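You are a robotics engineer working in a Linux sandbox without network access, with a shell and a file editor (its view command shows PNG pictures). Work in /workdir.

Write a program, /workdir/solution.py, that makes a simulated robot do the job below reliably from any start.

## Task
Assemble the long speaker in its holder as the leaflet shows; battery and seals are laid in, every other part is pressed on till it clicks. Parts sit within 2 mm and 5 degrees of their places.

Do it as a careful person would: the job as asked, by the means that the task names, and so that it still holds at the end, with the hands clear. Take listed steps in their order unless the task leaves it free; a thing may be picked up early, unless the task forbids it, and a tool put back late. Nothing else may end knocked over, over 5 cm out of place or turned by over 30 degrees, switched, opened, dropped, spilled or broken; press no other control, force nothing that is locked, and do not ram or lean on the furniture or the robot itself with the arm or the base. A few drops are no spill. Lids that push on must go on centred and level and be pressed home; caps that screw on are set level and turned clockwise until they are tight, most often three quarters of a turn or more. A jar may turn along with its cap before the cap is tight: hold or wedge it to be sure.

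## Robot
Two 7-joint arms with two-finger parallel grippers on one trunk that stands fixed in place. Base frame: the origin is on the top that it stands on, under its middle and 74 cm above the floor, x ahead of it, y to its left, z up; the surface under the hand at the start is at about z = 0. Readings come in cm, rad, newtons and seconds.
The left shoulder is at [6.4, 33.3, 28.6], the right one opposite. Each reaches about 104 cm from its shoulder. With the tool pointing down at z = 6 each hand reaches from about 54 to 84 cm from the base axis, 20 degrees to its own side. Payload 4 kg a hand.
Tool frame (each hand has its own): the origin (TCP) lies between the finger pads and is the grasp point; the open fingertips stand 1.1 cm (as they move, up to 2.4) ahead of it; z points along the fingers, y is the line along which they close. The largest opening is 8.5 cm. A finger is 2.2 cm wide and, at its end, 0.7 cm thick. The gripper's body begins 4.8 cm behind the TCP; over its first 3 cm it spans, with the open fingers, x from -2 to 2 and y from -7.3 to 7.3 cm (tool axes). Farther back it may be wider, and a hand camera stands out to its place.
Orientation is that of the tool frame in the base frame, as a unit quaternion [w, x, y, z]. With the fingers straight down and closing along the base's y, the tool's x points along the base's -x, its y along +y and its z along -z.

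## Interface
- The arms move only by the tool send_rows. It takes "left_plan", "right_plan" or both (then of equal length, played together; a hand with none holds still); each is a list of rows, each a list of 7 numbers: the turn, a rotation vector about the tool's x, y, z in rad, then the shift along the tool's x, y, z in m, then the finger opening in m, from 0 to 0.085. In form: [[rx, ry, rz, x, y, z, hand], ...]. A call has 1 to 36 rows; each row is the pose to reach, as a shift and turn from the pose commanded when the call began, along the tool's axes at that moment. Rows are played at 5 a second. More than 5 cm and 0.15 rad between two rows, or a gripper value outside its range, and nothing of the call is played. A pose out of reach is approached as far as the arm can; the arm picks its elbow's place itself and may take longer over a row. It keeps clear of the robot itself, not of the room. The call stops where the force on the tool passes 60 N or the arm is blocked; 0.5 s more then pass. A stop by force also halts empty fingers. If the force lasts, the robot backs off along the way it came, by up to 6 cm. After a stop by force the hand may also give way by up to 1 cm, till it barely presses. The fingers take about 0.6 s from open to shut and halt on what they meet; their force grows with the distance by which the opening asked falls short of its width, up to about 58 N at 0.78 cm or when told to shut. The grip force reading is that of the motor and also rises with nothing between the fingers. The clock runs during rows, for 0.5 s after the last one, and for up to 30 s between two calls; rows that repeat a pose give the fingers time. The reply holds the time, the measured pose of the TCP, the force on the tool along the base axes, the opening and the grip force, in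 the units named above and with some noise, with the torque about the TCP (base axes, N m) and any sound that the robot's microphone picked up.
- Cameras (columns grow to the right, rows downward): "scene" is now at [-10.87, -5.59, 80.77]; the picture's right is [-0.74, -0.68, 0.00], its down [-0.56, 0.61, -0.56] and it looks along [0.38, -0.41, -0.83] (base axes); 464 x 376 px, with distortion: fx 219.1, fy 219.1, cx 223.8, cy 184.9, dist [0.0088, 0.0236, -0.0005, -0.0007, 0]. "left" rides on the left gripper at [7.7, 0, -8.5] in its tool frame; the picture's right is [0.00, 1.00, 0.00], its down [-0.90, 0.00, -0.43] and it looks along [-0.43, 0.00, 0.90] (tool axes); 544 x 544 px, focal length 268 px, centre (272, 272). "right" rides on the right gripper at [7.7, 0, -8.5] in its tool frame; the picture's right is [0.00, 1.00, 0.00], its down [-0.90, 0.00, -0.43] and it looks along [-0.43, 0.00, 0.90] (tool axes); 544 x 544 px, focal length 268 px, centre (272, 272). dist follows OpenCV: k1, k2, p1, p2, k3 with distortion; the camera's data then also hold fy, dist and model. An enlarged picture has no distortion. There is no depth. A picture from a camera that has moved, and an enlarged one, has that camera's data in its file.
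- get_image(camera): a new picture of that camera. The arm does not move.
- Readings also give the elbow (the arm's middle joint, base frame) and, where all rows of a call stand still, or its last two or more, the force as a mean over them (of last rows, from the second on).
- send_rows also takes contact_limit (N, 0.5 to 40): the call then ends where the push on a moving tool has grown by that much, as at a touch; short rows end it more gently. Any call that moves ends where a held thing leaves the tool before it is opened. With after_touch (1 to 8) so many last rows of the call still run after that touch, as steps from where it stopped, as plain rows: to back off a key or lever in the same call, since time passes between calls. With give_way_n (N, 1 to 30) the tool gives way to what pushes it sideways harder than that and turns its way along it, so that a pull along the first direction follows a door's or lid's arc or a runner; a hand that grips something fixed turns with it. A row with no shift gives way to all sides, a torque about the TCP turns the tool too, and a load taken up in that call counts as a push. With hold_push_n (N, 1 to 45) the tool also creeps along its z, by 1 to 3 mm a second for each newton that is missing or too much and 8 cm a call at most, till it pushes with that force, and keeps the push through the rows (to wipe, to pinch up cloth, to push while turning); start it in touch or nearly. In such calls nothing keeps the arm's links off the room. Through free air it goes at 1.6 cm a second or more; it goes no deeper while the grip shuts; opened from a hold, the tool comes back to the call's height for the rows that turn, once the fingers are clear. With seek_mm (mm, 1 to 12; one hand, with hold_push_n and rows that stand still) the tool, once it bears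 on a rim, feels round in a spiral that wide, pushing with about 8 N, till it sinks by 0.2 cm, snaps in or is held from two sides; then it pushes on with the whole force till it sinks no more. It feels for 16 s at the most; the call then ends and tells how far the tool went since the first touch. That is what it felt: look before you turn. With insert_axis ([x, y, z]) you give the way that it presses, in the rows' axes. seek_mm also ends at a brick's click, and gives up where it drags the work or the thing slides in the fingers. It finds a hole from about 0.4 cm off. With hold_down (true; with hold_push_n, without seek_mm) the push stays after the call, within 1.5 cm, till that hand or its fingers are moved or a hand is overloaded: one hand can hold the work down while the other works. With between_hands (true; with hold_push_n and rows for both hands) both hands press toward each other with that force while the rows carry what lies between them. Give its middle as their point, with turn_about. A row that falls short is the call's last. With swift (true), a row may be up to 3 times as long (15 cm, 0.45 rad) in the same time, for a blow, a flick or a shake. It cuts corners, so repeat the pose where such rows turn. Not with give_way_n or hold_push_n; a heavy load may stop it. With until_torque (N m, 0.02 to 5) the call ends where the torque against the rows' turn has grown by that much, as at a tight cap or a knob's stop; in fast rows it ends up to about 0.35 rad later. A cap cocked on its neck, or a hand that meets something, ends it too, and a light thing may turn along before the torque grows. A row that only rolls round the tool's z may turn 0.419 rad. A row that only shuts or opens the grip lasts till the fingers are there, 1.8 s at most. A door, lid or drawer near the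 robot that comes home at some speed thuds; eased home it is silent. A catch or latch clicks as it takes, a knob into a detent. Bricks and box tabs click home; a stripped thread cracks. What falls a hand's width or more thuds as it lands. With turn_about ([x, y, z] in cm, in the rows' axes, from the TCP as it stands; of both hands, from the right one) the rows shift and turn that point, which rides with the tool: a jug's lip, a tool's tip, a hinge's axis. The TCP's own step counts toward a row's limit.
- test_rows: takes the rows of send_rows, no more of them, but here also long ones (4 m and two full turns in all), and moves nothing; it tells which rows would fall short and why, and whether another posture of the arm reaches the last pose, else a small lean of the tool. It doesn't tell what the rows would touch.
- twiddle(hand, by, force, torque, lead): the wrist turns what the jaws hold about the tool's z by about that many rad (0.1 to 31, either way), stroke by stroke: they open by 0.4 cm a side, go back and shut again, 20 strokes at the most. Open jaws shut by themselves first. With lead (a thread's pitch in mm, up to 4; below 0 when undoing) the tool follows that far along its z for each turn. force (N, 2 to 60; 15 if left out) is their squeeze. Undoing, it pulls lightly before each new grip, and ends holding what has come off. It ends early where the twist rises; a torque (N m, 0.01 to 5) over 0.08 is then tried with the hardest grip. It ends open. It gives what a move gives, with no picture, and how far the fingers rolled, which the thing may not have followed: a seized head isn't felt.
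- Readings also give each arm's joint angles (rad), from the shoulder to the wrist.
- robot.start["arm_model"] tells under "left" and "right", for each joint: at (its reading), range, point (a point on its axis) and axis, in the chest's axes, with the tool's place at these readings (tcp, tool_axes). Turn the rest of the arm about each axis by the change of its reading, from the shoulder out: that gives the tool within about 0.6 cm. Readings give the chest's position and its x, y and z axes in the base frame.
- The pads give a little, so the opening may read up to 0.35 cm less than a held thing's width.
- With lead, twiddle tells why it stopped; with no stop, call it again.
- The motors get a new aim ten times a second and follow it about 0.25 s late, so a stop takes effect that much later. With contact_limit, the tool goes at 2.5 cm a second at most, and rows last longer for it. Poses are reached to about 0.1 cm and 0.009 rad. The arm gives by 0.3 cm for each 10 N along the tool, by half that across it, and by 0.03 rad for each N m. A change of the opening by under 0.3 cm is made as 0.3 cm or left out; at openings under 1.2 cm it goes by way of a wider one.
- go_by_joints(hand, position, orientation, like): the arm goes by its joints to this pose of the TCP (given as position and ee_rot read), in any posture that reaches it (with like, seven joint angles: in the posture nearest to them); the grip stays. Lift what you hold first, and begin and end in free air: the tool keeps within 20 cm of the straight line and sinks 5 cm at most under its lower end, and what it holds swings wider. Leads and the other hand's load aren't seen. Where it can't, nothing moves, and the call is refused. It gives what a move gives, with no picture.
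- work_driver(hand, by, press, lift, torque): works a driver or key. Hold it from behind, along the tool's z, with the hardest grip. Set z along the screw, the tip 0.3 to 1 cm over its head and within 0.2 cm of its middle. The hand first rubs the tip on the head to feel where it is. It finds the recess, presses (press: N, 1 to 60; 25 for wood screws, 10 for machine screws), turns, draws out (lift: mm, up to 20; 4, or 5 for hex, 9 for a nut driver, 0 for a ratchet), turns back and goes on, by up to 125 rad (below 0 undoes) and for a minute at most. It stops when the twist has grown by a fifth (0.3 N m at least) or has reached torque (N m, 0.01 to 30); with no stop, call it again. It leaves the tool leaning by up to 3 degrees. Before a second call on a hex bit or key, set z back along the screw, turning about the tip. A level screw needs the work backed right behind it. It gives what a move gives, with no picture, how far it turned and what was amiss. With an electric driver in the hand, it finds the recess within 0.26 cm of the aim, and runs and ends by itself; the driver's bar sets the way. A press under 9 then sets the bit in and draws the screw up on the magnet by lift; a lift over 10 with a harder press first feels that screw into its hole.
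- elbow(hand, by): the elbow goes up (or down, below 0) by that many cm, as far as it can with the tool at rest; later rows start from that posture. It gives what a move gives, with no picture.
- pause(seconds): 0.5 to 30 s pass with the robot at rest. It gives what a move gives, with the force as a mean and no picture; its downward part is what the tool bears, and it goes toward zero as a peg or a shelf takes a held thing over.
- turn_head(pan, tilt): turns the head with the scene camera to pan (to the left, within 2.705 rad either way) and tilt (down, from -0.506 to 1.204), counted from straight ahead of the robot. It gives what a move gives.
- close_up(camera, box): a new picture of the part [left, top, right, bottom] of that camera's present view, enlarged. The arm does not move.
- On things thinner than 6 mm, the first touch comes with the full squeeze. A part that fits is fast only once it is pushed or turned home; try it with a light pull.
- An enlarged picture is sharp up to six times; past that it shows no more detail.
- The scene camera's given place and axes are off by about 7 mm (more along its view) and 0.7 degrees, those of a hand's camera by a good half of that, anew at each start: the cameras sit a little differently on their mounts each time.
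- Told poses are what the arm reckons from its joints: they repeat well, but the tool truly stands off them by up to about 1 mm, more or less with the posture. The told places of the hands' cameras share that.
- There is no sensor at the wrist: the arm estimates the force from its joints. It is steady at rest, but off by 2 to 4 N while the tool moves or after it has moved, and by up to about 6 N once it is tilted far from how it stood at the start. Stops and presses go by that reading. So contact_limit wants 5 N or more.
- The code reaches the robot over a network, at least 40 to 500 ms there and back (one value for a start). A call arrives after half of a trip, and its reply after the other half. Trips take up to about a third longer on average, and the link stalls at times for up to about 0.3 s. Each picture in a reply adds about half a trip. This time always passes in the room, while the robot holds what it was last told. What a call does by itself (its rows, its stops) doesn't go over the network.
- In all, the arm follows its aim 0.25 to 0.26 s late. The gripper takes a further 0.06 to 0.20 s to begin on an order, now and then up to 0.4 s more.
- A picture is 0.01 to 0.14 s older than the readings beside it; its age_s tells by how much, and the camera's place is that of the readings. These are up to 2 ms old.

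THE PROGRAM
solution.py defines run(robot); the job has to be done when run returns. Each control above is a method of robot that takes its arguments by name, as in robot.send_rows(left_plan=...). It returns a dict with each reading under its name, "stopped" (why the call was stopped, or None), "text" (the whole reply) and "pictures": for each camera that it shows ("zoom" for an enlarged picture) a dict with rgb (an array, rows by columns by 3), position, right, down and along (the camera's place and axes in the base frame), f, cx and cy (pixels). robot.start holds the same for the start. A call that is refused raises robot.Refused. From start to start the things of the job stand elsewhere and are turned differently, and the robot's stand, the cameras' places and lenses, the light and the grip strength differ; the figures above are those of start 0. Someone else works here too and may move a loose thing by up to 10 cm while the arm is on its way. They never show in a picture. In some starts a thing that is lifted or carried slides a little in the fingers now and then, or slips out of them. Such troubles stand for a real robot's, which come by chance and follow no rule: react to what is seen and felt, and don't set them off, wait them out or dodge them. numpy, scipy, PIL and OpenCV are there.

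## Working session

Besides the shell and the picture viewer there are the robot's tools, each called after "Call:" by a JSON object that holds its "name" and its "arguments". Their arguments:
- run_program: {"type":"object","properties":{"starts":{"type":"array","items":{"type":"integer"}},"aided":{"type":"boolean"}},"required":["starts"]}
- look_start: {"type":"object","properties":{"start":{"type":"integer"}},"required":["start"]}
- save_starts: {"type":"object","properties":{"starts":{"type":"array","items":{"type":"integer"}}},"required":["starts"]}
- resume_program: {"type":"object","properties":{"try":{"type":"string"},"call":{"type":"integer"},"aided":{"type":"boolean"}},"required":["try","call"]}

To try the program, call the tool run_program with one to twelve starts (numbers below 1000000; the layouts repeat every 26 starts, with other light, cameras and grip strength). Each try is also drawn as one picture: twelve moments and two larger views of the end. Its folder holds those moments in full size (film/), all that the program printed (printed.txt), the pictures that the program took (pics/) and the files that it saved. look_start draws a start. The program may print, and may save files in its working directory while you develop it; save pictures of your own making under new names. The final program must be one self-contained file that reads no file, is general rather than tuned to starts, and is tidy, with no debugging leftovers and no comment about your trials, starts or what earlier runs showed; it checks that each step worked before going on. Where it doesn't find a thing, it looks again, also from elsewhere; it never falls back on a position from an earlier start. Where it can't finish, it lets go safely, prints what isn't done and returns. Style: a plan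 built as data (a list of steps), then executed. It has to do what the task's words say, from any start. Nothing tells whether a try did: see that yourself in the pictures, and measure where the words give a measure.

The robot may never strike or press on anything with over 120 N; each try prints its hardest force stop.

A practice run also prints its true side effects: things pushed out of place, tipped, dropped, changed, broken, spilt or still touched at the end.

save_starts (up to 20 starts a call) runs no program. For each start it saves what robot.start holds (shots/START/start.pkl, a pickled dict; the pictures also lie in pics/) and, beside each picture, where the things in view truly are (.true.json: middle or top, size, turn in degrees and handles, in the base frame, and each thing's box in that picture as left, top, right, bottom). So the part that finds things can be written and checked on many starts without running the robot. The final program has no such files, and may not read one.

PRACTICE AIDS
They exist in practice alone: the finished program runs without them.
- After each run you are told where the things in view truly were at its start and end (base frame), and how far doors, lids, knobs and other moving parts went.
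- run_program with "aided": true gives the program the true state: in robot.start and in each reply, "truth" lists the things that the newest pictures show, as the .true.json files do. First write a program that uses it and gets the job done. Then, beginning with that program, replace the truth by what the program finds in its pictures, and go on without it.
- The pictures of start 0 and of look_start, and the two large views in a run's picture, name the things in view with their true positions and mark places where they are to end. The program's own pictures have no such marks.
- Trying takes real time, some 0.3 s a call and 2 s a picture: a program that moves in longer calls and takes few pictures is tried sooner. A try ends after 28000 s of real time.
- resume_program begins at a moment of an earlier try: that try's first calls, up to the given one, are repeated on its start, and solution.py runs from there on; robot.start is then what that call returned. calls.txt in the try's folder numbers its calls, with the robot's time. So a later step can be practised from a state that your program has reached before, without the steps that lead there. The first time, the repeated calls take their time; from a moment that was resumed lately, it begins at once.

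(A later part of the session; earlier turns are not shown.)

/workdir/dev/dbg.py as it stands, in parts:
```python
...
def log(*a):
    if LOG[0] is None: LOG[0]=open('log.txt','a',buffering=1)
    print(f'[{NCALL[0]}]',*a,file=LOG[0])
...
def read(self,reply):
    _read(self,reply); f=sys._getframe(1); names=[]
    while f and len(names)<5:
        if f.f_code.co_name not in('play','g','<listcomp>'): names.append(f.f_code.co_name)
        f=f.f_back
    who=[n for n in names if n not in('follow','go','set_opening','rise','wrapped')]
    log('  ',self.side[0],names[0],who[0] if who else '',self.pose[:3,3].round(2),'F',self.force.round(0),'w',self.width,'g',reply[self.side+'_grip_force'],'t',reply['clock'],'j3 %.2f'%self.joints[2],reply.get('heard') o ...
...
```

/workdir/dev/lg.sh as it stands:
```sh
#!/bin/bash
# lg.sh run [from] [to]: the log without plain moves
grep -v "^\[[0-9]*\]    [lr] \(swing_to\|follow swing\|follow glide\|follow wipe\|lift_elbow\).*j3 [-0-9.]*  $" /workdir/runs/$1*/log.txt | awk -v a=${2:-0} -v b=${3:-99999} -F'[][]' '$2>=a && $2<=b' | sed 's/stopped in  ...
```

Call:
{"name": "run_program", "arguments": {"starts": [52,53,54,55,56,57,59,62,65,66,68,69]}}

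```text
start 52: the program ran to its end; ended at 938 s after 464 calls; force stops 0; side effects: none; picture: runs/052_start52/film.png
truly, at the start (base frame, cm): battery pack middle [18.1, -35.7, 0.8], turned 154.0 degrees; orange seal middle [54.3, -66.2, 0.2], turned 139.0 degrees; orange seal middle [11.0, -50.4, 0.2], turned -78.0 degrees; white battery clip middle [12.6, -14.9, 0.7], turned 143.0 degrees; circuit board middle [46.4, -16.5, 2.2], turned -94.0 degrees; red wireless module middle [31.6, -17.5, 0.5], turned -157.0 degrees; black baffle middle [40.7, -36.5, 0.9], turned 77.0 degrees; bar driver middle [33.9, -59.8, 1.3], turned -92.0 degrees; bar driver middle [19.0, -45.7, 1.3], turned 37.0 degrees; silver bass disc middle [22.9, -72.0, 0.8], turned 161.0 degrees; ribbed volume knob middle [15.5, -78.4, 0.8], turned -88.0 degrees; orange power button middle [20.8, -59.7, 0.6], turned 5.0 degrees; long grille middle [42.8, -56.8, 0.8], turned -88.0 degrees; header card middle [36.5, -8.8, 7.4], turned -180.0 degrees; short divider middle [43.6, 0.8, 2.1], turned -180.0 degrees; small red speaker middle [44.5, 10.0, 3.4], turned -86.0 degrees
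truly, at the end (base frame, cm): circuit board middle [29.1, -44.8, 4.0], turned -90.0 degrees; red wireless module middle [29.0, -42.1, 2.5], turned 91.0 degrees; black baffle middle [29.1, -40.0, 5.1], turned -90.0 degrees; ribbed volume knob middle [30.2, -47.5, 6.2], turned -56.0 degrees; orange power button middle [27.6, -47.6, 6.0], turned 34.0 degrees; long grille middle [29.0, -38.1, 6.1], turned -90.0 degrees; long grey shell middle [29.1, -40.0, 2.8], turned -90.0 degrees
The speaker is assembled.
real 1282 calls 464

start 53: the program ran to its end; ended at 1772 s after 447 calls; force stops 0; side effects: none; picture: runs/052_start53/film.png
truly, at the start (base frame, cm): battery pack middle [30.4, -23.1, 0.8], turned 140.0 degrees; orange seal middle [31.7, -77.3, 0.2], turned -42.0 degrees; orange seal middle [47.1, -69.6, 0.2], turned -76.0 degrees; white battery clip middle [19.3, -31.9, 0.7], turned -74.0 degrees; circuit board middle [41.3, -18.0, 2.2], turned 13.0 degrees; red wireless module middle [37.4, -30.4, 0.5], turned 39.0 degrees; black baffle middle [43.7, -34.0, 0.9], turned 88.0 degrees; bar driver middle [11.9, -52.0, 1.3], turned 104.0 degrees; bar driver middle [16.7, -42.9, 1.3], turned 111.0 degrees; silver bass disc middle [23.5, -77.3, 0.8], turned 1.0 degrees; ribbed volume knob middle [19.8, -59.0, 0.8], turned -7.0 degrees; orange power button middle [38.0, -36.3, 0.6], turned 51.0 degrees; long grille middle [41.5, -55.8, 0.8], turned -108.0 degrees; header card middle [36.5, -8.8, 7.4], turned -180.0 degrees; short divider middle [43.6, 0.8, 2.1], turned -180.0 degrees; long divider middle [36.5, -5.6, 2.1], turned -180.0 degrees
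truly, at the end (base frame, cm): battery pack middle [29.0, -35.0, 2.0], turned 90.0 degrees; orange seal middle [31.7, -77.3, 0.2], turned -42.0 degrees; orange seal middle [45.1, -68.0, 0.2], turned -166.0 degrees; white battery clip middle [29.0, -36.4, 2.6], turned 90.0 degrees; circuit board middle [28.6, -42.7, 4.8], turned -90.0 degrees; red wireless module middle [37.4, -30.4, 0.5], turned 39.0 degrees; black baffle middle [43.7, -34.0, 0.9], turned 88.0 degrees; bar driver middle [11.9, -52.0, 1.3], turned 104.0 degrees; bar driver middle [16.7, -42.9, 1.3], turned 111.0 degrees; silver bass disc middle [23.5, -77.3, 0.8], turned 1.0 degrees; ribbed volume knob middle [19.8, -59.0, 0.8], turned -7.0 degrees; orange power button middle [38.0, -36.3, 0.6], turned 51.0 degrees; long grille middle [41.1, -60.1, 0.8], turned -180.0 degrees; long grey shell middle [29.0, -40.0, 2.8], turned -90.0 degrees
board: it is not between the fingers
board: it is no longer where it was
board: it is no longer where it was
board: it is no longer where it was
board: it is no longer where it was
board: it is no longer where it was
board: it is no longer where it was
board: it is no longer where it was
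board: it is no longer where it was
board: it is not to be found
Stopped: the board could not be put in
Not done: board, module, baffle, first seal, second seal, first driver, second driver, bass disc, button, knob, grille.
real 3043 calls 447

start 54: the program ran to its end; ended at 1134 s after 564 calls; force stops 0; side effects: none; picture: runs/052_start54/film.png
truly, at the start (base frame, cm): battery pack middle [18.2, -24.5, 0.8], turned -62.0 degrees; orange seal middle [46.3, -39.2, 0.2], turned 84.0 degrees; orange seal middle [43.2, -79.5, 0.2], turned -25.0 degrees; white battery clip middle [32.0, -17.8, 0.7], turned -69.0 degrees; circuit board middle [38.7, -29.5, 2.2], turned 48.0 degrees; red wireless module middle [18.5, -43.5, 0.5], turned 166.0 degrees; black baffle middle [17.9, -14.4, 0.9], turned -5.0 degrees; bar driver middle [17.3, -34.8, 1.3], turned 3.0 degrees; bar driver middle [47.0, -70.8, 1.3], turned 178.0 degrees; silver bass disc middle [12.7, -71.4, 0.8], turned -75.0 degrees; orange power button middle [43.8, -50.2, 0.6], turned 116.0 degrees; long grille middle [34.3, -62.4, 0.8], turned -95.0 degrees; header card middle [36.5, -8.8, 7.4], turned -180.0 degrees; long grey shell middle [29.0, -40.0, 2.8], turned -90.0 degrees; leaflet middle [61.4, -39.7, 13.3], turned -89.0 degrees; short divider middle [43.6, 0.8, 2.1], turned -180.0 degrees
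truly, at the end (base frame, cm): orange seal middle [29.1, -33.4, 5.5], turned 84.0 degrees; white battery clip middle [29.0, -36.4, 2.6], turned -90.0 degrees; circuit board middle [29.0, -44.8, 4.0], turned -90.0 degrees; black baffle middle [29.0, -40.0, 5.1], turned -90.0 degrees; ribbed volume knob middle [30.1, -47.6, 6.2], turned 132.0 degrees; orange power button middle [27.5, -47.6, 6.0], turned 100.0 degrees; long grille middle [29.0, -38.1, 6.1], turned -90.0 degrees; long grey shell middle [29.0, -40.0, 2.8], turned -90.0 degrees
module: it does not go in
second seal: it is not between the fingers
The speaker is assembled.
real 1668 calls 564

start 55: the program ran to its end; ended at 1152 s after 549 calls; force stops 0; side effects: none; picture: runs/052_start55/film.png
truly, at the start (base frame, cm): battery pack middle [20.8, -22.1, 0.8], turned -117.0 degrees; orange seal middle [51.8, -70.1, 0.2], turned 52.0 degrees; orange seal middle [16.3, -77.5, 0.2], turned 178.0 degrees; white battery clip middle [14.4, -32.5, 0.7], turned 101.0 degrees; circuit board middle [38.2, -17.7, 2.2], turned -147.0 degrees; red wireless module middle [29.8, -22.8, 0.5], turned 22.0 degrees; black baffle middle [39.3, -38.2, 0.9], turned -94.0 degrees; bar driver middle [26.4, -74.4, 1.3], turned -21.0 degrees; bar driver middle [13.8, -42.1, 1.3], turned 47.0 degrees; silver bass disc middle [10.7, -64.7, 0.8], turned 7.0 degrees; ribbed volume knob middle [43.9, -53.2, 0.8], turned -127.0 degrees; orange power button middle [28.0, -63.0, 0.6], turned -2.0 degrees; long grille middle [34.9, -65.2, 0.8], turned -82.0 degrees; header card middle [36.5, -8.8, 7.4], turned -180.0 degrees; short divider middle [43.6, 0.8, 2.1], turned -180.0 degrees; long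 divider middle [36.5, -5.6, 2.1], turned -180.0 degrees
truly, at the end (base frame, cm): circuit board middle [29.0, -44.8, 4.0], turned -90.0 degrees; black baffle middle [29.0, -40.0, 5.1], turned -90.0 degrees; ribbed volume knob middle [30.1, -47.6, 6.2], turned -137.0 degrees; orange power button middle [27.5, -47.6, 6.0], turned 23.0 degrees; long grille middle [29.0, -38.1, 6.1], turned -90.0 degrees; long grey shell middle [29.0, -40.0, 2.8], turned -90.0 degrees
first driver: it is not between the fingers
The speaker is assembled.
real 1625 calls 549

start 56: the program ran to its end; ended at 1515 s after 511 calls; force stops 0; side effects: none; picture: runs/052_start56/film.png
truly, at the start (base frame, cm): battery pack middle [16.6, -38.6, 0.8], turned 91.0 degrees; orange seal middle [22.9, -59.1, 0.2], turned -60.0 degrees; orange seal middle [21.6, -68.2, 0.2], turned 8.0 degrees; white battery clip middle [32.4, -22.2, 0.7], turned -75.0 degrees; circuit board middle [39.9, -19.4, 2.2], turned -48.0 degrees; black baffle middle [40.0, -36.9, 0.9], turned -94.0 degrees; bar driver middle [31.4, -70.8, 1.3], turned 104.0 degrees; bar driver middle [26.6, -78.4, 1.3], turned -160.0 degrees; silver bass disc middle [18.5, -51.9, 0.8], turned -118.0 degrees; ribbed volume knob middle [16.2, -84.1, 0.8], turned 158.0 degrees; orange power button middle [38.0, -52.1, 0.6], turned 155.0 degrees; long grille middle [41.5, -63.8, 0.8], turned 69.0 degrees; header card middle [36.5, -8.8, 7.4], turned -180.0 degrees; short divider middle [43.6, 0.8, 2.1], turned -180.0 degrees; small red speaker middle [44.5, 10.0, 3.4], turned -86.0 degrees; long divider middle [36.5, -5.6, 2.1], turned -180.0 degrees
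truly, at the end (base frame, cm): battery pack middle [29.0, -34.9, 2.0], turned 90.0 degrees; orange seal middle [22.9, -59.1, 0.2], turned -60.0 degrees; orange seal middle [21.6, -68.2, 0.2], turned 8.0 degrees; white battery clip middle [29.0, -36.4, 2.6], turned -91.0 degrees; circuit board middle [29.0, -44.8, 4.0], turned -90.0 degrees; black baffle middle [40.0, -36.9, 0.9], turned -94.0 degrees; bar driver middle [31.4, -70.8, 1.3], turned 104.0 degrees; bar driver middle [26.6, -78.4, 1.3], turned -160.0 degrees; orange power button middle [38.0, -52.1, 0.6], turned 155.0 degrees; long grille middle [41.5, -63.8, 0.8], turned 69.0 degrees; leaflet middle [60.1, -52.0, 13.3], turned -91.0 degrees; long grey shell middle [29.0, -40.0, 2.8], turned -90.0 degrees
module: it does not click
module: it is not to be found
module: it is not to be found
module: it is not to be found
lost
real 2761 calls 511

start 57: the program ran to its end; ended at 1314 s after 626 calls; force stops 0; side effects: none; picture: runs/052_start57/film.png
truly, at the start (base frame, cm): battery pack middle [10.0, 8.0, 0.8], turned 83.0 degrees; orange seal middle [5.9, -7.9, 0.2], turned -67.0 degrees; orange seal middle [17.3, -29.8, 0.2], turned 93.0 degrees; circuit board middle [27.5, 3.0, 2.2], turned -108.0 degrees; black baffle middle [36.1, 0.2, 0.9], turned 94.0 degrees; bar driver middle [32.0, -16.7, 1.3], turned 76.0 degrees; bar driver middle [-2.4, -44.0, 1.3], turned 145.0 degrees; silver bass disc middle [8.8, -20.7, 0.8], turned -97.0 degrees; ribbed volume knob middle [2.8, -23.0, 0.8], turned -72.0 degrees; orange power button middle [40.1, -43.1, 0.6], turned -149.0 degrees; long grille middle [26.5, -38.1, 0.8], turned 71.0 degrees; leaflet middle [52.2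, -13.4, 13.3], turned -89.0 degrees; long grey shell middle [19.0, -10.0, 2.8], turned -90.0 degrees
truly, at the end (base frame, cm): black baffle middle [19.0, -10.0, 5.1], turned -90.0 degrees; bar driver middle [19.0, -3.4, 5.2], turned -107.0 degrees; ribbed volume knob middle [20.1, -17.6, 6.2], turned -116.0 degrees; orange power button middle [17.5, -17.6, 6.0], turned -147.0 degrees; long grille middle [19.0, -8.1, 6.1], turned 90.0 degrees; blue display tray middle [20.2, 47.0, 2.1], turned -90.0 degrees; small yellow speaker middle [34.5, 61.0, 3.4], turned -95.0 degrees; small blue speaker middle [34.5, 50.5, 3.4], turned -87.0 degrees
battery clip: it is no longer where it was
first seal: it is not between the fingers
first driver: it is not between the fingers
The speaker is assembled.
real 2074 calls 626

start 59: the program ran to its end; ended at 1115 s after 515 calls; force stops 0; side effects: none; picture: runs/052_start59/film.png
truly, at the start (base frame, cm): battery pack middle [18.9, -29.6, 0.8], turned 26.0 degrees; orange seal middle [15.6, -66.0, 0.2], turned 139.0 degrees; orange seal middle [37.9, -85.0, 0.2], turned 49.0 degrees; white battery clip middle [46.7, -43.7, 0.7], turned 9.0 degrees; circuit board middle [29.6, -26.8, 2.2], turned -176.0 degrees; red wireless module middle [13.1, -44.6, 0.5], turned -77.0 degrees; black baffle middle [40.9, -44.0, 0.9], turned -89.0 degrees; bar driver middle [28.2, -82.9, 1.3], turned -89.0 degrees; bar driver middle [17.1, -54.2, 1.3], turned 80.0 degrees; silver bass disc middle [8.4, -68.3, 0.8], turned 153.0 degrees; ribbed volume knob middle [37.7, -60.7, 0.8], turned -15.0 degrees; orange power button middle [30.2, -75.3, 0.6], turned 71.0 degrees; long grille middle [39.7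, -72.1, 0.8], turned 91.0 degrees; leaflet middle [62.9, 7.0, 13.3], turned -90.0 degrees; small red speaker middle [44.5, 0.0, 3.4], turned -86.0 degrees; short divider middle [43.6, -9.2, 2.1], turned -180.0 degrees
truly, at the end (base frame, cm): circuit board middle [29.0, -54.8, 4.0], turned -90.0 degrees; black baffle middle [29.0, -50.0, 5.1], turned -90.0 degrees; ribbed volume knob middle [30.1, -57.6, 6.2], turned -30.0 degrees; orange power button middle [27.5, -57.6, 6.0], turned 88.0 degrees; long grille middle [29.0, -48.1, 6.1], turned 90.0 degrees; long grey shell middle [29.0, -50.0, 2.8], turned -90.0 degrees
battery clip: it is not between the fingers
baffle: it is not between the fingers
grille: it is not between the fingers
The speaker is assembled.
real 1726 calls 515

start 62: the program ran to its end; ended at 1177 s after 537 calls; force stops 0; side effects: none; picture: runs/052_start62/film.png
truly, at the start (base frame, cm): battery pack middle [17.8, -25.4, 0.8], turned -155.0 degrees; orange seal middle [39.7, -77.6, 0.2], turned 36.0 degrees; orange seal middle [53.2, -68.9, 0.2], turned -63.0 degrees; white battery clip middle [22.9, -32.1, 0.7], turned -26.0 degrees; circuit board middle [10.6, -14.4, 2.2], turned 43.0 degrees; red wireless module middle [29.6, -13.0, 0.5], turned 11.0 degrees; black baffle middle [40.4, -28.1, 0.9], turned 106.0 degrees; bar driver middle [47.9, -49.3, 1.3], turned -150.0 degrees; silver bass disc middle [24.6, -60.7, 0.8], turned 96.0 degrees; orange power button middle [47.5, -41.7, 0.6], turned -126.0 degrees; long grille middle [39.4, -59.2, 0.8], turned -89.0 degrees; header card middle [36.5, -8.8, 7.4], turned -180.0 degrees; short divider middle [43.6, 0.8, 2.1], turned -180.0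 degrees; long divider middle [36.5, -5.6, 2.1], turned -180.0 degrees; small red speaker middle [44.5, 10.0, 3.4], turned -86.0 degrees; long grey shell middle [29.0, -40.0, 2.8], turned -90.0 degrees
truly, at the end (base frame, cm): black baffle middle [29.0, -40.0, 5.1], turned -90.0 degrees; ribbed volume knob middle [30.1, -47.5, 6.2], turned -3.0 degrees; orange power button middle [27.5, -47.6, 6.0], turned -139.0 degrees; long grille middle [29.0, -38.1, 6.1], turned -90.0 degrees; long grey shell middle [29.0, -40.0, 2.8], turned -90.0 degrees
baffle: it is no longer where it was
The speaker is assembled.
real 1660 calls 537

start 65: the program ran to its end; ended at 1111 s after 530 calls; force stops 0; side effects: none; picture: runs/052_start65/film.png
truly, at the start (base frame, cm): battery pack middle [27.9, -30.3, 0.8], turned -101.0 degrees; orange seal middle [24.8, -95.3, 0.2], turned -151.0 degrees; orange seal middle [44.0, -90.2, 0.2], turned 64.0 degrees; white battery clip middle [19.0, -36.1, 0.7], turned 136.0 degrees; circuit board middle [15.0, -46.7, 2.2], turned 40.0 degrees; red wireless module middle [34.6, -25.7, 0.5], turned 32.0 degrees; black baffle middle [45.5, -38.1, 0.9], turned -91.0 degrees; bar driver middle [40.1, -59.8, 1.3], turned -79.0 degrees; bar driver middle [31.0, -70.9, 1.3], turned 166.0 degrees; silver bass disc middle [43.6, -73.5, 0.8], turned 123.0 degrees; ribbed volume knob middle [16.1, -57.0, 0.8], turned -72.0 degrees; orange power button middle [38.0, -53.6, 0.6], turned -5.0 degrees; long grille middle [13.4, -67.2, 0.8], turned -139.0 degrees; header card middle [36.5, -18.8, 7.4], turned -180.0 degrees; small red speaker middle [44.5, 0.0, 3.4], turned -86.0 degrees; short divider middle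 [43.6, -9.2, 2.1], turned -180.0 degrees
truly, at the end (base frame, cm): battery pack middle [29.0, -45.0, 2.0], turned 90.0 degrees; black baffle middle [29.0, -50.0, 5.1], turned -90.0 degrees; ribbed volume knob middle [30.1, -57.6, 6.2], turned -72.0 degrees; orange power button middle [27.5, -57.6, 6.0], turned -20.0 degrees; long grille middle [29.0, -48.1, 6.1], turned -90.0 degrees; long grey shell middle [29.0, -50.0, 2.8], turned -90.0 degrees
battery clip: it is not between the fingers
The speaker is assembled.
real 1524 calls 530

start 66: the program ran to its end; ended at 1051 s after 540 calls; force stops 0; side effects: none; picture: runs/052_start66/film.png
truly, at the start (base frame, cm): battery pack middle [47.9, -35.3, 0.8], turned -130.0 degrees; orange seal middle [47.2, -75.6, 0.2], turned -100.0 degrees; orange seal middle [9.0, -66.9, 0.2], turned -8.0 degrees; white battery clip middle [20.7, -48.9, 0.7], turned 151.0 degrees; circuit board middle [17.8, -34.4, 2.2], turned -61.0 degrees; red wireless module middle [35.4, -17.4, 0.5], turned 107.0 degrees; black baffle middle [39.4, -33.8, 0.9], turned -82.0 degrees; bar driver middle [23.0, -55.4, 1.3], turned -101.0 degrees; bar driver middle [30.8, -74.3, 1.3], turned -137.0 degrees; silver bass disc middle [47.5, -50.0, 0.8], turned -55.0 degrees; ribbed volume knob middle [13.4, -46.8, 0.8], turned 170.0 degrees; orange power button middle [34.6, -80.3, 0.6], turned -168.0 degrees; long grille middle [35.7, -61.6, 0.8], turned -72.0 degrees; header card middle [36.5, -8.8, 7.4], turned -180.0 degrees; short divider middle [43.6, 0.8, 2.1], turned -180.0 degrees; small red speaker middle [44.5, 10.0, 3.4], turned -86.0 degrees
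truly, at the end (base frame, cm): battery pack middle [29.0, -35.0, 2.0], turned -90.0 degrees; red wireless module middle [29.1, -42.1, 2.5], turned -89.0 degrees; black baffle middle [29.1, -40.0, 5.1], turned -90.0 degrees; ribbed volume knob middle [30.2, -47.6, 6.2], turned -142.0 degrees; orange power button middle [27.6, -47.6, 6.0], turned -138.0 degrees; long grille middle [29.1, -38.1, 6.1], turned -90.0 degrees; long grey shell middle [29.1, -40.0, 2.8], turned -90.0 degrees
module: it does not go in
knob: it is not between the fingers
The speaker is assembled.
real 1605 calls 540

start 68: the program ran to its end; ended at 1013 s after 514 calls; force stops 0; side effects: none; picture: runs/052_start68/film.png
truly, at the start (base frame, cm): battery pack middle [4.3, 21.7, 0.8], turned -176.0 degrees; orange seal middle [23.1, -17.0, 0.2], turned 167.0 degrees; orange seal middle [18.6, -31.1, 0.2], turned 177.0 degrees; white battery clip middle [18.9, 26.0, 0.7], turned -34.0 degrees; circuit board middle [7.9, 9.9, 2.2], turned -152.0 degrees; red wireless module middle [10.5, 21.9, 0.5], turned -153.0 degrees; black baffle middle [28.0, 23.6, 0.9], turned -80.0 degrees; bar driver middle [-4.6, -10.5, 1.3], turned 37.0 degrees; bar driver middle [4.1, -14.9, 1.3], turned 136.0 degrees; silver bass disc middle [12.9, -10.5, 0.8], turned -4.0 degrees; ribbed volume knob middle [37.1, -22.3, 0.8], turned 103.0 degrees; orange power button middle [31.9, 8.0, 0.6], turned 32.0 degrees; long grille middle [31.4, -3.9, 0.8], turned -118.0 degrees; leaflet middle [51.9, 14.4, 13.3], turned -90.0 degrees; leaflet middle [52.9, 67.0, 13.3], turned -90.0 degrees; small red speaker middle [34.5, 60.0, 3.4], turned -86.0 degrees
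truly, at the end (base frame, cm): black baffle middle [19.0, 10.0, 5.1], turned -90.0 degrees; bar driver middle [19.0, 16.6, 5.2], turned 167.0 degrees; ribbed volume knob middle [20.1, 2.4, 6.2], turned 163.0 degrees; orange power button middle [17.5, 2.4, 6.0], turned 47.0 degrees; long grille middle [19.0, 11.9, 6.1], turned -90.0 degrees; short divider middle [19.4, 50.8, 2.1], turned -180.0 degrees; header card middle [26.5, 41.2, 7.4], turned -180.0 degrees; price card middle [20.0, 47.6, 2.4], turned -180.0 degrees; blue display tray middle [20.2, 67.0, 2.1], turned -90.0 degrees; long divider middle [26.5, 44.4, 2.1], turned -180.0 degrees; small red speaker middle [34.5, 60.0, 3.4], turned -86.0 degrees; short divider middle [33.6, 50.8, 2.1], turned -180.0 degrees; small blue speaker middle [34.5, 70.5, 3.4], turned -87.0 degrees
The speaker is assembled.
real 1509 calls 514

start 69: the program ran to its end; ended at 1577 s after 676 calls; force stops 0; side effects: none; picture: runs/052_start69/film.png
truly, at the start (base frame, cm): battery pack middle [16.3, -33.5, 0.8], turned -164.0 degrees; orange seal middle [24.0, -81.8, 0.2], turned 72.0 degrees; orange seal middle [17.3, -71.1, 0.2], turned -143.0 degrees; white battery clip middle [35.0, -35.7, 0.7], turned -166.0 degrees; circuit board middle [12.4, -22.8, 2.2], turned -41.0 degrees; red wireless module middle [34.5, -17.6, 0.5], turned 53.0 degrees; black baffle middle [40.6, -33.3, 0.9], turned -88.0 degrees; bar driver middle [32.2, -81.4, 1.3], turned 0.0 degrees; bar driver middle [14.5, -42.7, 1.3], turned 19.0 degrees; silver bass disc middle [46.5, -49.3, 0.8], turned -64.0 degrees; ribbed volume knob middle [15.0, -61.6, 0.8], turned -134.0 degrees; orange power button middle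 [41.7, -74.0, 0.6], turned 49.0 degrees; long grille middle [34.4, -62.4, 0.8], turned -89.0 degrees; header card middle [36.5, -8.8, 7.4], turned -180.0 degrees; long divider middle [36.5, -5.6, 2.1], turned -180.0 degrees; price card middle [30.0, -2.4, 2.4], turned -180.0 degrees
truly, at the end (base frame, cm): battery pack middle [29.1, -35.0, 2.0], turned 90.0 degrees; white battery clip middle [29.0, -36.4, 2.6], turned 91.0 degrees; circuit board middle [29.0, -44.8, 4.0], turned -90.0 degrees; red wireless module middle [29.0, -42.1, 2.5], turned -89.0 degrees; black baffle middle [29.0, -40.0, 5.1], turned -90.0 degrees; silver bass disc middle [29.0, -38.1, 5.6], turned -64.0 degrees; ribbed volume knob middle [30.1, -47.6, 6.2], turned -104.0 degrees; orange power button middle [27.5, -47.6, 6.0], turned 65.0 degrees; long grille middle [29.0, -38.1, 6.1], turned -90.0 degrees; long grey shell middle [29.0, -40.0, 2.8], turned -90.0 degrees
board: it is not between the fingers
module: it does not go in
module: it is not between the fingers
second seal: it is not between the fingers
second seal: it is not between the fingers
The speaker is assembled.
real 2314 calls 676
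```

```bash
cd /workdir; for r in 052_start56 052_start54 052_start66 052_start69; do echo == $r; awk '/PERFORM module/{p=1} /PERFORM baffle/{p=0} p' runs/$r/log.txt | grep "INSPECT\|LOWER\|TROUBLE\|sight_held\|sight_shell\|SEAT\|snap" | cut -c1-150 | head -16; done
```

```text
== 052_start56
[120] INSPECT module [ 19.  -29.    0.5] tilt 0 left lean -5 w 1.4 low 0.03 gcost 0.0 cost 14.8 close [-0.32 -0.95  0.  ] -> spot [ 28.9 -23.8   0. ] 
[144] INSPECT module [ 28.9 -23.9   0.5] tilt 0 right lean -5 w 1.4 low 0.03 gcost 0.0 cost 7.2 close [-0.26 -0.97  0.  ]
[159] FIT  sight_held match 0.63 [-0.097  0.028 -0.043  0.004  0.004 -0.02 ]
[159] FIND 040_sight_held_module match 0.75 [ 0.19   0.039 -0.399  0.003  0.015 -0.016] at [ 28.83 -24.01  -0.4 ] 164
[163] FIT  sight_held match 0.61 [ 0.038 -0.018 -0.002 -0.002  0.002  0.006]
[163] FIND 041_sight_held_module match 0.69 [ 0.278 -0.034 -0.249 -0.004 -0.018  0.008] at [ 28.98 -41.8    6.93] 91
[164] FIND 042_sight_shell_shell match 0.67 [-0.181  0.138 -0.135  0.001 -0.    -0.002] at [ 29.05 -39.81  -0.14] -90
[164] LOWER [ 29.05 -41.88   4.42]
[214] TROUBLE it does not click
[289] TROUBLE it is not to be found
[363] TROUBLE it is not to be found
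[437] TROUBLE it is not to be found
[511] TROUBLE it is not to be found
== 052_start54
[138] INSPECT module [ 18.8 -43.6   0.5] tilt 0 right lean 20 w 1.4 low 0.03 gcost 0.0 cost 13.1 close [0.23 0.97 0.  ]
[146] FIT  sight_held match 0.64 [-0.062 -0.001  0.015 -0.    -0.    -0.003]
[146] FIND 039_sight_held_module match 0.78 [ 0.048  0.015 -0.244 -0.004 -0.035 -0.002] at [ 18.73 -43.56  -0.24] -14
[158] FIT  sight_held match 0.66 [-0.045 -0.003 -0.016  0.     0.002 -0.003]
[158] FIND 040_sight_held_module match 0.79 [ 0.102 -0.012 -0.353  0.001 -0.05  -0.001] at [ 29.09 -42.21   6.8 ] -90
[159] FIND 041_sight_shell_shell match 0.71 [ 0.111  0.048 -0.059  0.    -0.001 -0.005] at [ 29.15 -40.11  -0.06] -90
[159] LOWER [ 29.14 -42.59   4.62]
[174] TROUBLE it does not go in
[187] INSPECT module [ 40.9 -44.    0.5] tilt 0 right lean 5 w 1.4 low 0.03 gcost 0.0 cost 4.1 close [ 0.97 -0.26  0.  ]
[195] FIT  sight_held match 0.66 [-0.022 -0.011 -0.021  0.    -0.001 -0.012]
[195] FIND 045_sight_held_module match 0.78 [ 0.185  0.003 -0.306  0.01  -0.029 -0.003] at [ 40.91 -44.33  -0.31] -105
[198] FIT  sight_held match 0.64 [ 0.025  0.004 -0.039  0.005 -0.013  0.003]
[198] FIND 046_sight_held_module match 0.76 [ 0.158  0.016 -0.232  0.009 -0.019  0.009] at [ 29.13 -42.16   6.92] -90
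[199] FIND 047_sight_shell_shell match 0.72 [ 0.221 -0.001 -0.061  0.    -0.001 -0.   ] at [ 29.08 -40.11  -0.06] -90
[199] LOWER [ 29.11 -42.34   4.57]
[216]    r press press [ 29.14 -42.24   5.28] F [-1.  1. 23.] w 0.0 g 34.7 t 402.7 j3 0.01 snap 
== 052_start66
[172] INSPECT module [ 35.7 -17.6   0.5] tilt 0 right lean 5 w 1.4 low 0.03 gcost 0.0 cost 4.1 close [-0.97 -0.24  0.  ]
[181] FIT  sight_held match 0.59 [ 0.036 -0.058  0.003  0.001  0.    -0.001]
[181] FIND 045_sight_held_module match 0.72 [ 0.216 -0.075 -0.261  0.01  -0.025  0.   ] at [ 35.54 -17.25  -0.26] 107
[187] FIT  sight_held match 0.63 [-0.    -0.001  0.    -0.007  0.012 -0.009]
[187] FIND 046_sight_held_module match 0.76 [ 0.123 -0.    -0.325 -0.003  0.042  0.008] at [ 28.96 -42.26   6.82] -90
[188] FIND 047_sight_shell_shell match 0.68 [ 0.075  0.113 -0.081  0.    -0.001 -0.003] at [ 29.06 -40.16  -0.08] -90
[188] LOWER [ 29.05 -42.37   4.48]
[198]    r lower lower [ 29.02 -42.32   4.75] F [1. 4. 7.] w 1.41 g 32.4 t 346.1 j3 0.50 snap 
[203] TROUBLE it does not go in
[205] INSTALL module IN SEAT
== 052_start69
[190] INSPECT module [ 34.5 -17.7   0.5] tilt 0 right lean 5 w 1.4 low 0.03 gcost 0.0 cost 5.4 close [-0.82  0.58  0.  ]
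[199] FIT  sight_held match 0.66 [-0.033  0.01  -0.007  0.001  0.006 -0.006]
[199] FIND 044_sight_held_module match 0.78 [ 0.139  0.023 -0.303 -0.001 -0.034 -0.001] at [ 34.62 -17.49  -0.3 ] 53
[207] FIT  sight_held match 0.62 [-0.065 -0.004 -0.026  0.005 -0.02  -0.   ]
[207] FIND 045_sight_held_module match 0.74 [ 0.073  0.003 -0.354 -0.001 -0.002  0.006] at [ 28.99 -42.11   6.79] -89
[208] FIND 046_sight_shell_shell match 0.64 [ 0.068  0.043 -0.065  0.    -0.    -0.001] at [ 29.   -40.04  -0.07] -90
[208] LOWER [ 29.03 -42.35   4.53]
[223] TROUBLE it does not go in
[239] INSPECT module [ 40.8 -47.8   0.5] tilt 0 right lean -10 w 1.4 low 0.03 gcost 0.0 cost 6.2 close [-0.97  0.24 -0.  ]
[246] TROUBLE it is not between the fingers
[256] INSPECT module [ 39.2 -57.8   0.5] tilt 0 right lean 0 w 2.4 low 0.03 gcost 0.0 cost 15.4 close [-0.25 -0.97  0.  ] -> spot [ 41. -56.   0.] til
[272] INSPECT module [ 41.  -55.9   0.5] tilt 0 right lean 5 w 1.4 low 0.03 gcost 0.0 cost 6.5 close [-0.96  0.26  0.  ]
[280] FIT  sight_held match 0.60 [-0.    -0.02  -0.029  0.001 -0.003 -0.002]
[280] FIND 062_sight_held_module match 0.76 [ 0.219 -0.027 -0.328  0.    -0.041 -0.003] at [ 41.09 -55.71  -0.33] 75
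[288] FIT  sight_held match 0.62 [ 0.02  -0.033 -0.001  0.001  0.006 -0.002]
[288] FIND 063_sight_held_module match 0.78 [ 0.233 -0.049 -0.306  0.007 -0.009 -0.004] at [ 28.89 -42.37   6.84] -90
```

```bash
cd /workdir && cat > dev/stat.py <<'E'
# stat.py STEP runs... : one line for each lowering of that step
import sys,re,glob
step=sys.argv[1]
for pat in sys.argv[2:]:
  for d in sorted(glob.glob(f'runs/{pat}*')):
    try: L=open(d+'/log.txt').read().splitlines()
    except: continue
    on=False; cur=None; out=[]
    for l in L:
        if 'PERFORM' in l: on=f'PERFORM {step} real' in l
        if not on: continue
        m=re.search(r'INSPECT .*? (left|right) lean (-?\d+) w ([\d.]+)',l)
        if m: hold=m.groups()
        m=re.search(r'LOWER \[\s*([-\d.]+)\s+([-\d.]+)\s+([-\d.]+)',l)
        if m: cur=dict(hold=hold,goal=list(map(float,m.groups())),hops=0,first=None,last=None,end='');out.append(cur)
        m=re.search(r'(follow|lower) lower \[\s*([-\d.]+)\s+([-\d.]+)\s+([-\d.]+)',l)
        if m and cur:
            p=[round(float(a)-b,2) for a,b in zip(m.groups()[1:],cur['goal'])]
            if m.group(1)=='lower': cur['hops']+=1
            if cur['first'] is None and (p[2]<1.5): cur['first']=p
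            cur['last']=p
        if cur and 'TROUBLE' in l: cur['end']+=l.split('TROUBLE')[1]
        if cur and 'snap' in l: cur['end']+=' snap'+re.search(r'F \[.*?([-\d]+)\.\s*\]',l).group(1)
    for c in out: print(d[5:],*c['hold'],'hops',c['hops'],'first',c['first'],'last',c['last'],c['end'][:60])
E
python dev/stat.py module 044 045 048 051 052
```

```text
Traceback (most recent call last):
  File "/workdir/dev/stat.py", line 15, in <module>
    if m: cur=dict(hold=hold,goal=list(map(float,m.groups())),hops=0,first=None,last=None,end='');out.append(cur)
                        ^^^^
NameError: name 'hold' is not defined
```

```bash
cd /workdir && sed -i 's/on=False; cur=None; out=\[\]/on=False; cur=None; out=[]; hold=("?",)/' dev/stat.py && python dev/stat.py module 045 048 051 052; W=130 dev/lg.sh 052_start56 159 216 | grep -v "hover\|set_opening sight"
```

```text
045_start39 right 0 1.4 hops 0 first [0.04, 0.01, 0.22] last [0.04, 0.01, 0.22]  snap23
048_start41 left 20 1.4 hops 0 first [0.0, -0.04, 0.15] last [0.0, -0.04, 0.15]  snap24
048_start42 right 0 1.4 hops 0 first [0.02, 0.1, 0.14] last [0.02, 0.1, 0.14]  snap21
048_start43 right 5 1.4 hops 0 first [0.01, 0.06, 0.24] last [0.01, 0.06, 0.24]  snap13
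048_start47 right -5 1.4 hops 0 first [-0.01, 0.05, 0.21] last [-0.01, 0.05, 0.21]  snap34
048_start49 right -15 1.4 hops 0 first [0.02, -0.05, 0.18] last [0.02, -0.05, 0.18]  snap10
048_start58 right -5 1.4 hops 0 first [0.03, 0.02, 0.21] last [0.03, 0.02, 0.21]  snap20
051_start60 right -5 1.4 hops 0 first [0.01, 0.04, 0.19] last [0.01, 0.04, 0.19]  snap14
051_start61 right 0 1.4 hops 0 first [-0.04, -0.01, 0.14] last [-0.04, -0.01, 0.14]  snap18
051_start63 right -10 1.4 hops 0 first [0.01, 0.02, 0.13] last [0.01, 0.02, 0.13]  snap22
051_start64 left -20 1.4 hops 2 first [-0.03, -0.03, 0.4] last [0.08, -0.03, 0.1]  snap13
051_start67 left 20 1.4 hops 1 first [0.04, -0.1, 0.45] last [-0.05, -0.02, 0.16]  snap18
051_start75 right -15 1.4 hops 12 first [0.04, 0.0, 0.45] last [0.14, -0.01, 0.36]  it does not go in
051_start75 right 15 1.4 hops 0 first [0.03, 0.01, 0.22] last [0.03, 0.01, 0.22]  snap22
052_start52 right -5 1.4 hops 0 first [0.06, 0.01, 0.23] last [0.06, 0.01, 0.23]  snap24
052_start54 right 20 1.4 hops 12 first [0.0, 0.07, 0.41] last [-0.04, 0.0, 0.37]  it does not go in
052_start54 right 5 1.4 hops 1 first [0.01, -0.04, 0.45] last [-0.02, 0.08, 0.17]  snap23
052_start55 right -5 1.4 hops 0 first [-0.02, -0.02, 0.19] last [-0.02, -0.02, 0.19]  snap23
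052_start56 right -5 1.4 hops 8 first [0.05, 0.0, 0.57] last [-0.07, 0.27, 0.15]  it does not click it is not to be found it is not to be fou
052_start57 right -5 1.4 hops 5 first [0.06, -0.03, 0.47] last [-0.02, 0.04, 0.17]  snap24
052_start59 right 25 1.4 hops 0 first [0.03, 0.05, 0.23] last [0.03, 0.05, 0.23]  snap21
052_start62 right -5 1.4 hops 0 first [0.03, -0.01, 0.12] last [0.03, -0.01, 0.12]  snap22
052_start65 right 0 1.4 hops 2 first [0.09, -0.01, 0.44] last [-0.03, -0.02, 0.15]  snap9
052_start66 right 5 1.4 hops 12 first [0.01, 0.04, 0.38] last [-0.03, 0.02, 0.39]  snap7 it does not go in
052_start68 right 0 1.4 hops 0 first [-0.01, -0.02, 0.16] last [-0.01, -0.02, 0.16]  snap21
052_start69 right 5 1.4 hops 12 first [-0.01, 0.03, 0.38] last [-0.09, -0.01, 0.41]  it does not go in it is not between the fingers
052_start69 right 5 1.4 hops 2 first [0.06, 0.01, 0.56] last [-0.02, 0.05, 0.27]  snap21
[159] FIT sight_held match 0.63 [-0.097 0.028 -0.043 0.004 0.004 -0.02 ]
[159] FIND 040_sight_held_module match 0.75 [ 0.19 0.039 -0.399 0.003 0.015 -0.016] at [ 28.83 -24.01 -0.4 ] 164
[160] r follow fetch [ 29.13 -24.11 4.07] F [ 0. -0. 1.] w 1.41 g 16.2 t 271.8 j3 0.04 
[163] FIT sight_held match 0.61 [ 0.038 -0.018 -0.002 -0.002 0.002 0.006]
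[163] FIND 041_sight_held_module match 0.69 [ 0.278 -0.034 -0.249 -0.004 -0.018 0.008] at [ 28.98 -41.8 6.93] 91
[164] FIND 042_sight_shell_shell match 0.67 [-0.181 0.138 -0.135 0.001 -0. -0.002] at [ 29.05 -39.81 -0.14] -90
[164] LOWER [ 29.05 -41.88 4.42]
[165] r follow lower [ 29.05 -41.88 9.79] F [-0. -0. 2.] w 1.41 g 16.9 t 279.9 j3 -0.36 
[166] r follow lower [ 29.04 -41.84 6.6 ] F [-0. -1. 3.] w 1.41 g 16.6 t 281.7 j3 -0.26 
[167] r follow lower [ 29.1 -41.88 4.99] F [-1. 0. 3.] w 1.41 g 16.2 t 285.2 j3 -0.21 TOUCH
[168] r lower lower [ 28.97 -41.88 4.74] F [2. 0. 1.] w 1.41 g 16.7 t 287.0 j3 -0.19 
[169] r follow lower [ 28.97 -41.88 4.71] F [-0. 1. 2.] w 1.41 g 17.0 t 288.3 j3 -0.19 TOUCH
[170] r lower lower [ 28.99 -41.9 4.69] F [-2. 1. 10.] w 1.41 g 16.4 t 290.1 j3 -0.18 
[171] r lower lower [ 29.13 -41.87 4.69] F [-2. 1. 10.] w 1.41 g 17.3 t 291.9 j3 -0.19 
[172] r lower lower [ 29.12 -41.88 4.69] F [-1. 0. 9.] w 1.41 g 16.8 t 293.6 j3 -0.18 
[173] r lower lower [ 29.1 -42.03 4.66] F [-2. -1. 8.] w 1.41 g 16.8 t 295.4 j3 -0.18 
[174] r lower lower [ 29.13 -42.01 4.66] F [-3. -5. 10.] w 1.41 g 17.0 t 297.2 j3 -0.19 
[175] r lower lower [ 29.05 -42. 4.66] F [-0. -6. 8.] w 1.41 g 16.8 t 299.1 j3 -0.18 
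[176] r lower lower [ 28.97 -41.6 4.57] F [3. 1. 5.] w 1.41 g 16.2 t 300.9 j3 -0.17 
[177] r follow lower [ 28.98 -41.61 4.57] F [2. 1. 2.] w 1.41 g 16.4 t 302.0 j3 -0.17 TOUCH
[178] r press press [ 28.98 -41.6 4.56] F [ 1. 2. 14.] w 1.41 g 17.1 t 303.0 j3 -0.17 
[179] r press press [ 28.98 -41.62 4.62] F [ 2. 1. -0.] w 1.41 g 16.6 t 304.0 j3 -0.17 
[180] r set_opening let_go [ 28.84 -41.61 4.65] F [0. 1. 1.] w 1.92 g 0.1 t 305.2 j3 -0.19 
[181] r follow let_go [ 28.75 -41.64 8.74] F [-1. 0. 1.] w 1.92 g 0.1 t 307.6 j3 -0.34 
[185] r follow press_home [ 29.03 -41.87 6.46] F [-1. -0. 1.] w 0.0 g 37.0 t 316.5 j3 -0.01 
[186] r follow press_home [ 29.08 -41.91 5.24] F [-1. -1. 2.] w 0.0 g 40.0 t 319.5 j3 -0.01 TOUCH
[187] r press press [ 29.08 -41.91 5.21] F [-2. 0. 13.] w 0.0 g 40.3 t 320.5 j3 -0.01 
[188] r press press [ 29.08 -41.91 5.19] F [-3. -1. 24.] w 0.0 g 40.1 t 321.5 j3 -0.01 
[189] r press press [ 29.07 -41.9 5.14] F [-5. 0. 39.] w 0.0 g 39.6 t 322.5 j3 -0.01 
[190] r press press [ 29.07 -41.9 5.13] F [-6. 0. 51.] w 0.0 g 39.9 t 323.4 j3 -0.01 
[191] r press press [ 29.07 -41.91 5.13] F [-4. 2. 53.] w 0.0 g 39.6 t 324.4 j3 -0.01 
[192] r press press [ 29.07 -41.9 5.2 ] F [-2. -0. 2.] w 0.0 g 38.8 t 325.4 j3 -0.01 
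[193] r follow press_home [ 29.02 -41.89 6.21] F [-0. -1. 1.] w 0.0 g 36.6 t 326.6 j3 -0.01 
[194] r follow press_home [ 29.04 -41.9 9.72] F [-2. -0. 1.] w 0.0 g 36.8 t 328.0 j3 -0.01 
[196] r follow press_home [ 28.99 -41.92 6.46] F [-1. 0. 2.] w 0.0 g 36.5 t 332.3 j3 -0.00 
[197] r follow press_home [ 29.06 -41.93 5.23] F [-1. 0. 3.] w 0.0 g 38.7 t 335.3 j3 -0.02 TOUCH
[198] r press press [ 29.06 -41.94 5.21] F [-1. 0. 9.] w 0.0 g 40.1 t 336.2 j3 -0.02 
[199] r press press [ 29.06 -41.95 5.15] F [-4. 1. 33.] w 0.0 g 40.1 t 337.2 j3 -0.02 
[200] r press press [ 29.07 -41.95 5.14] F [-5. 1. 45.] w 0.0 g 39.7 t 338.2 j3 -0.02 
[201] r press press [ 29.07 -41.94 5.14] F [-5. 0. 54.] w 0.0 g 39.2 t 339.2 j3 -0.02 
[202] r press press [ 28.99 -41.88 5.26] F [-2. 0. 1.] w 0.0 g 36.9 t 340.2 j3 -0.01 
[203] r follow press_home [ 28.93 -41.87 6.27] F [-1. 1. 1.] w 0.0 g 36.6 t 341.4 j3 -0.02 
[204] r follow press_home [ 28.89 -41.86 9.86] F [-1. 0. 0.] w 0.0 g 36.5 t 342.8 j3 -0.02 
[206] r follow press_home [ 29.03 -41.89 6.49] F [-2. -1. 2.] w 0.0 g 36.8 t 347.1 j3 -0.01 
[207] r follow press_home [ 29.1 -41.95 5.22] F [-1. 0. 2.] w 0.0 g 40.4 t 350.2 j3 -0.01 TOUCH
[208] r press press [ 29.1 -41.95 5.19] F [-2. -0. 12.] w 0.0 g 39.7 t 351.2 j3 -0.01 
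[209] r press press [ 29.1 -41.95 5.17] F [-3. 0. 24.] w 0.0 g 40.0 t 352.1 j3 -0.01 
[210] r press press [ 29.11 -41.94 5.17] F [-5. 1. 39.] w 0.0 g 39.8 t 353.1 j3 -0.01 
[211] r press press [ 29.11 -41.94 5.16] F [-5. 4. 53.] w 0.0 g 40.1 t 354.1 j3 -0.01 
[212] r press press [ 29.03 -41.91 5.26] F [-1. 0. 1.] w 0.0 g 37.1 t 355.1 j3 -0.01 
[213] r follow press_home [ 28.97 -41.87 6.27] F [-1. 0. -0.] w 0.0 g 36.8 t 356.3 j3 -0.01 
[214] r follow press_home [ 28.94 -41.87 9.82] F [-1. -2. 2.] w 0.0 g 36.6 t 357.7 j3 -0.01 
[214] TROUBLE it does not click
[214] RECOVER 
[215] r set_opening free_hand [ 28.95 -41.87 9.82] F [-1. -2. 2.] w 0.18 g 0.1 t 358.9 j3 -0.01 
[216] r follow free_hand [ 28.99 -41.88 14.33] F [-2. -1. 0.] w 0.18 g 0.1 t 361.5 j3 -0.02 
```

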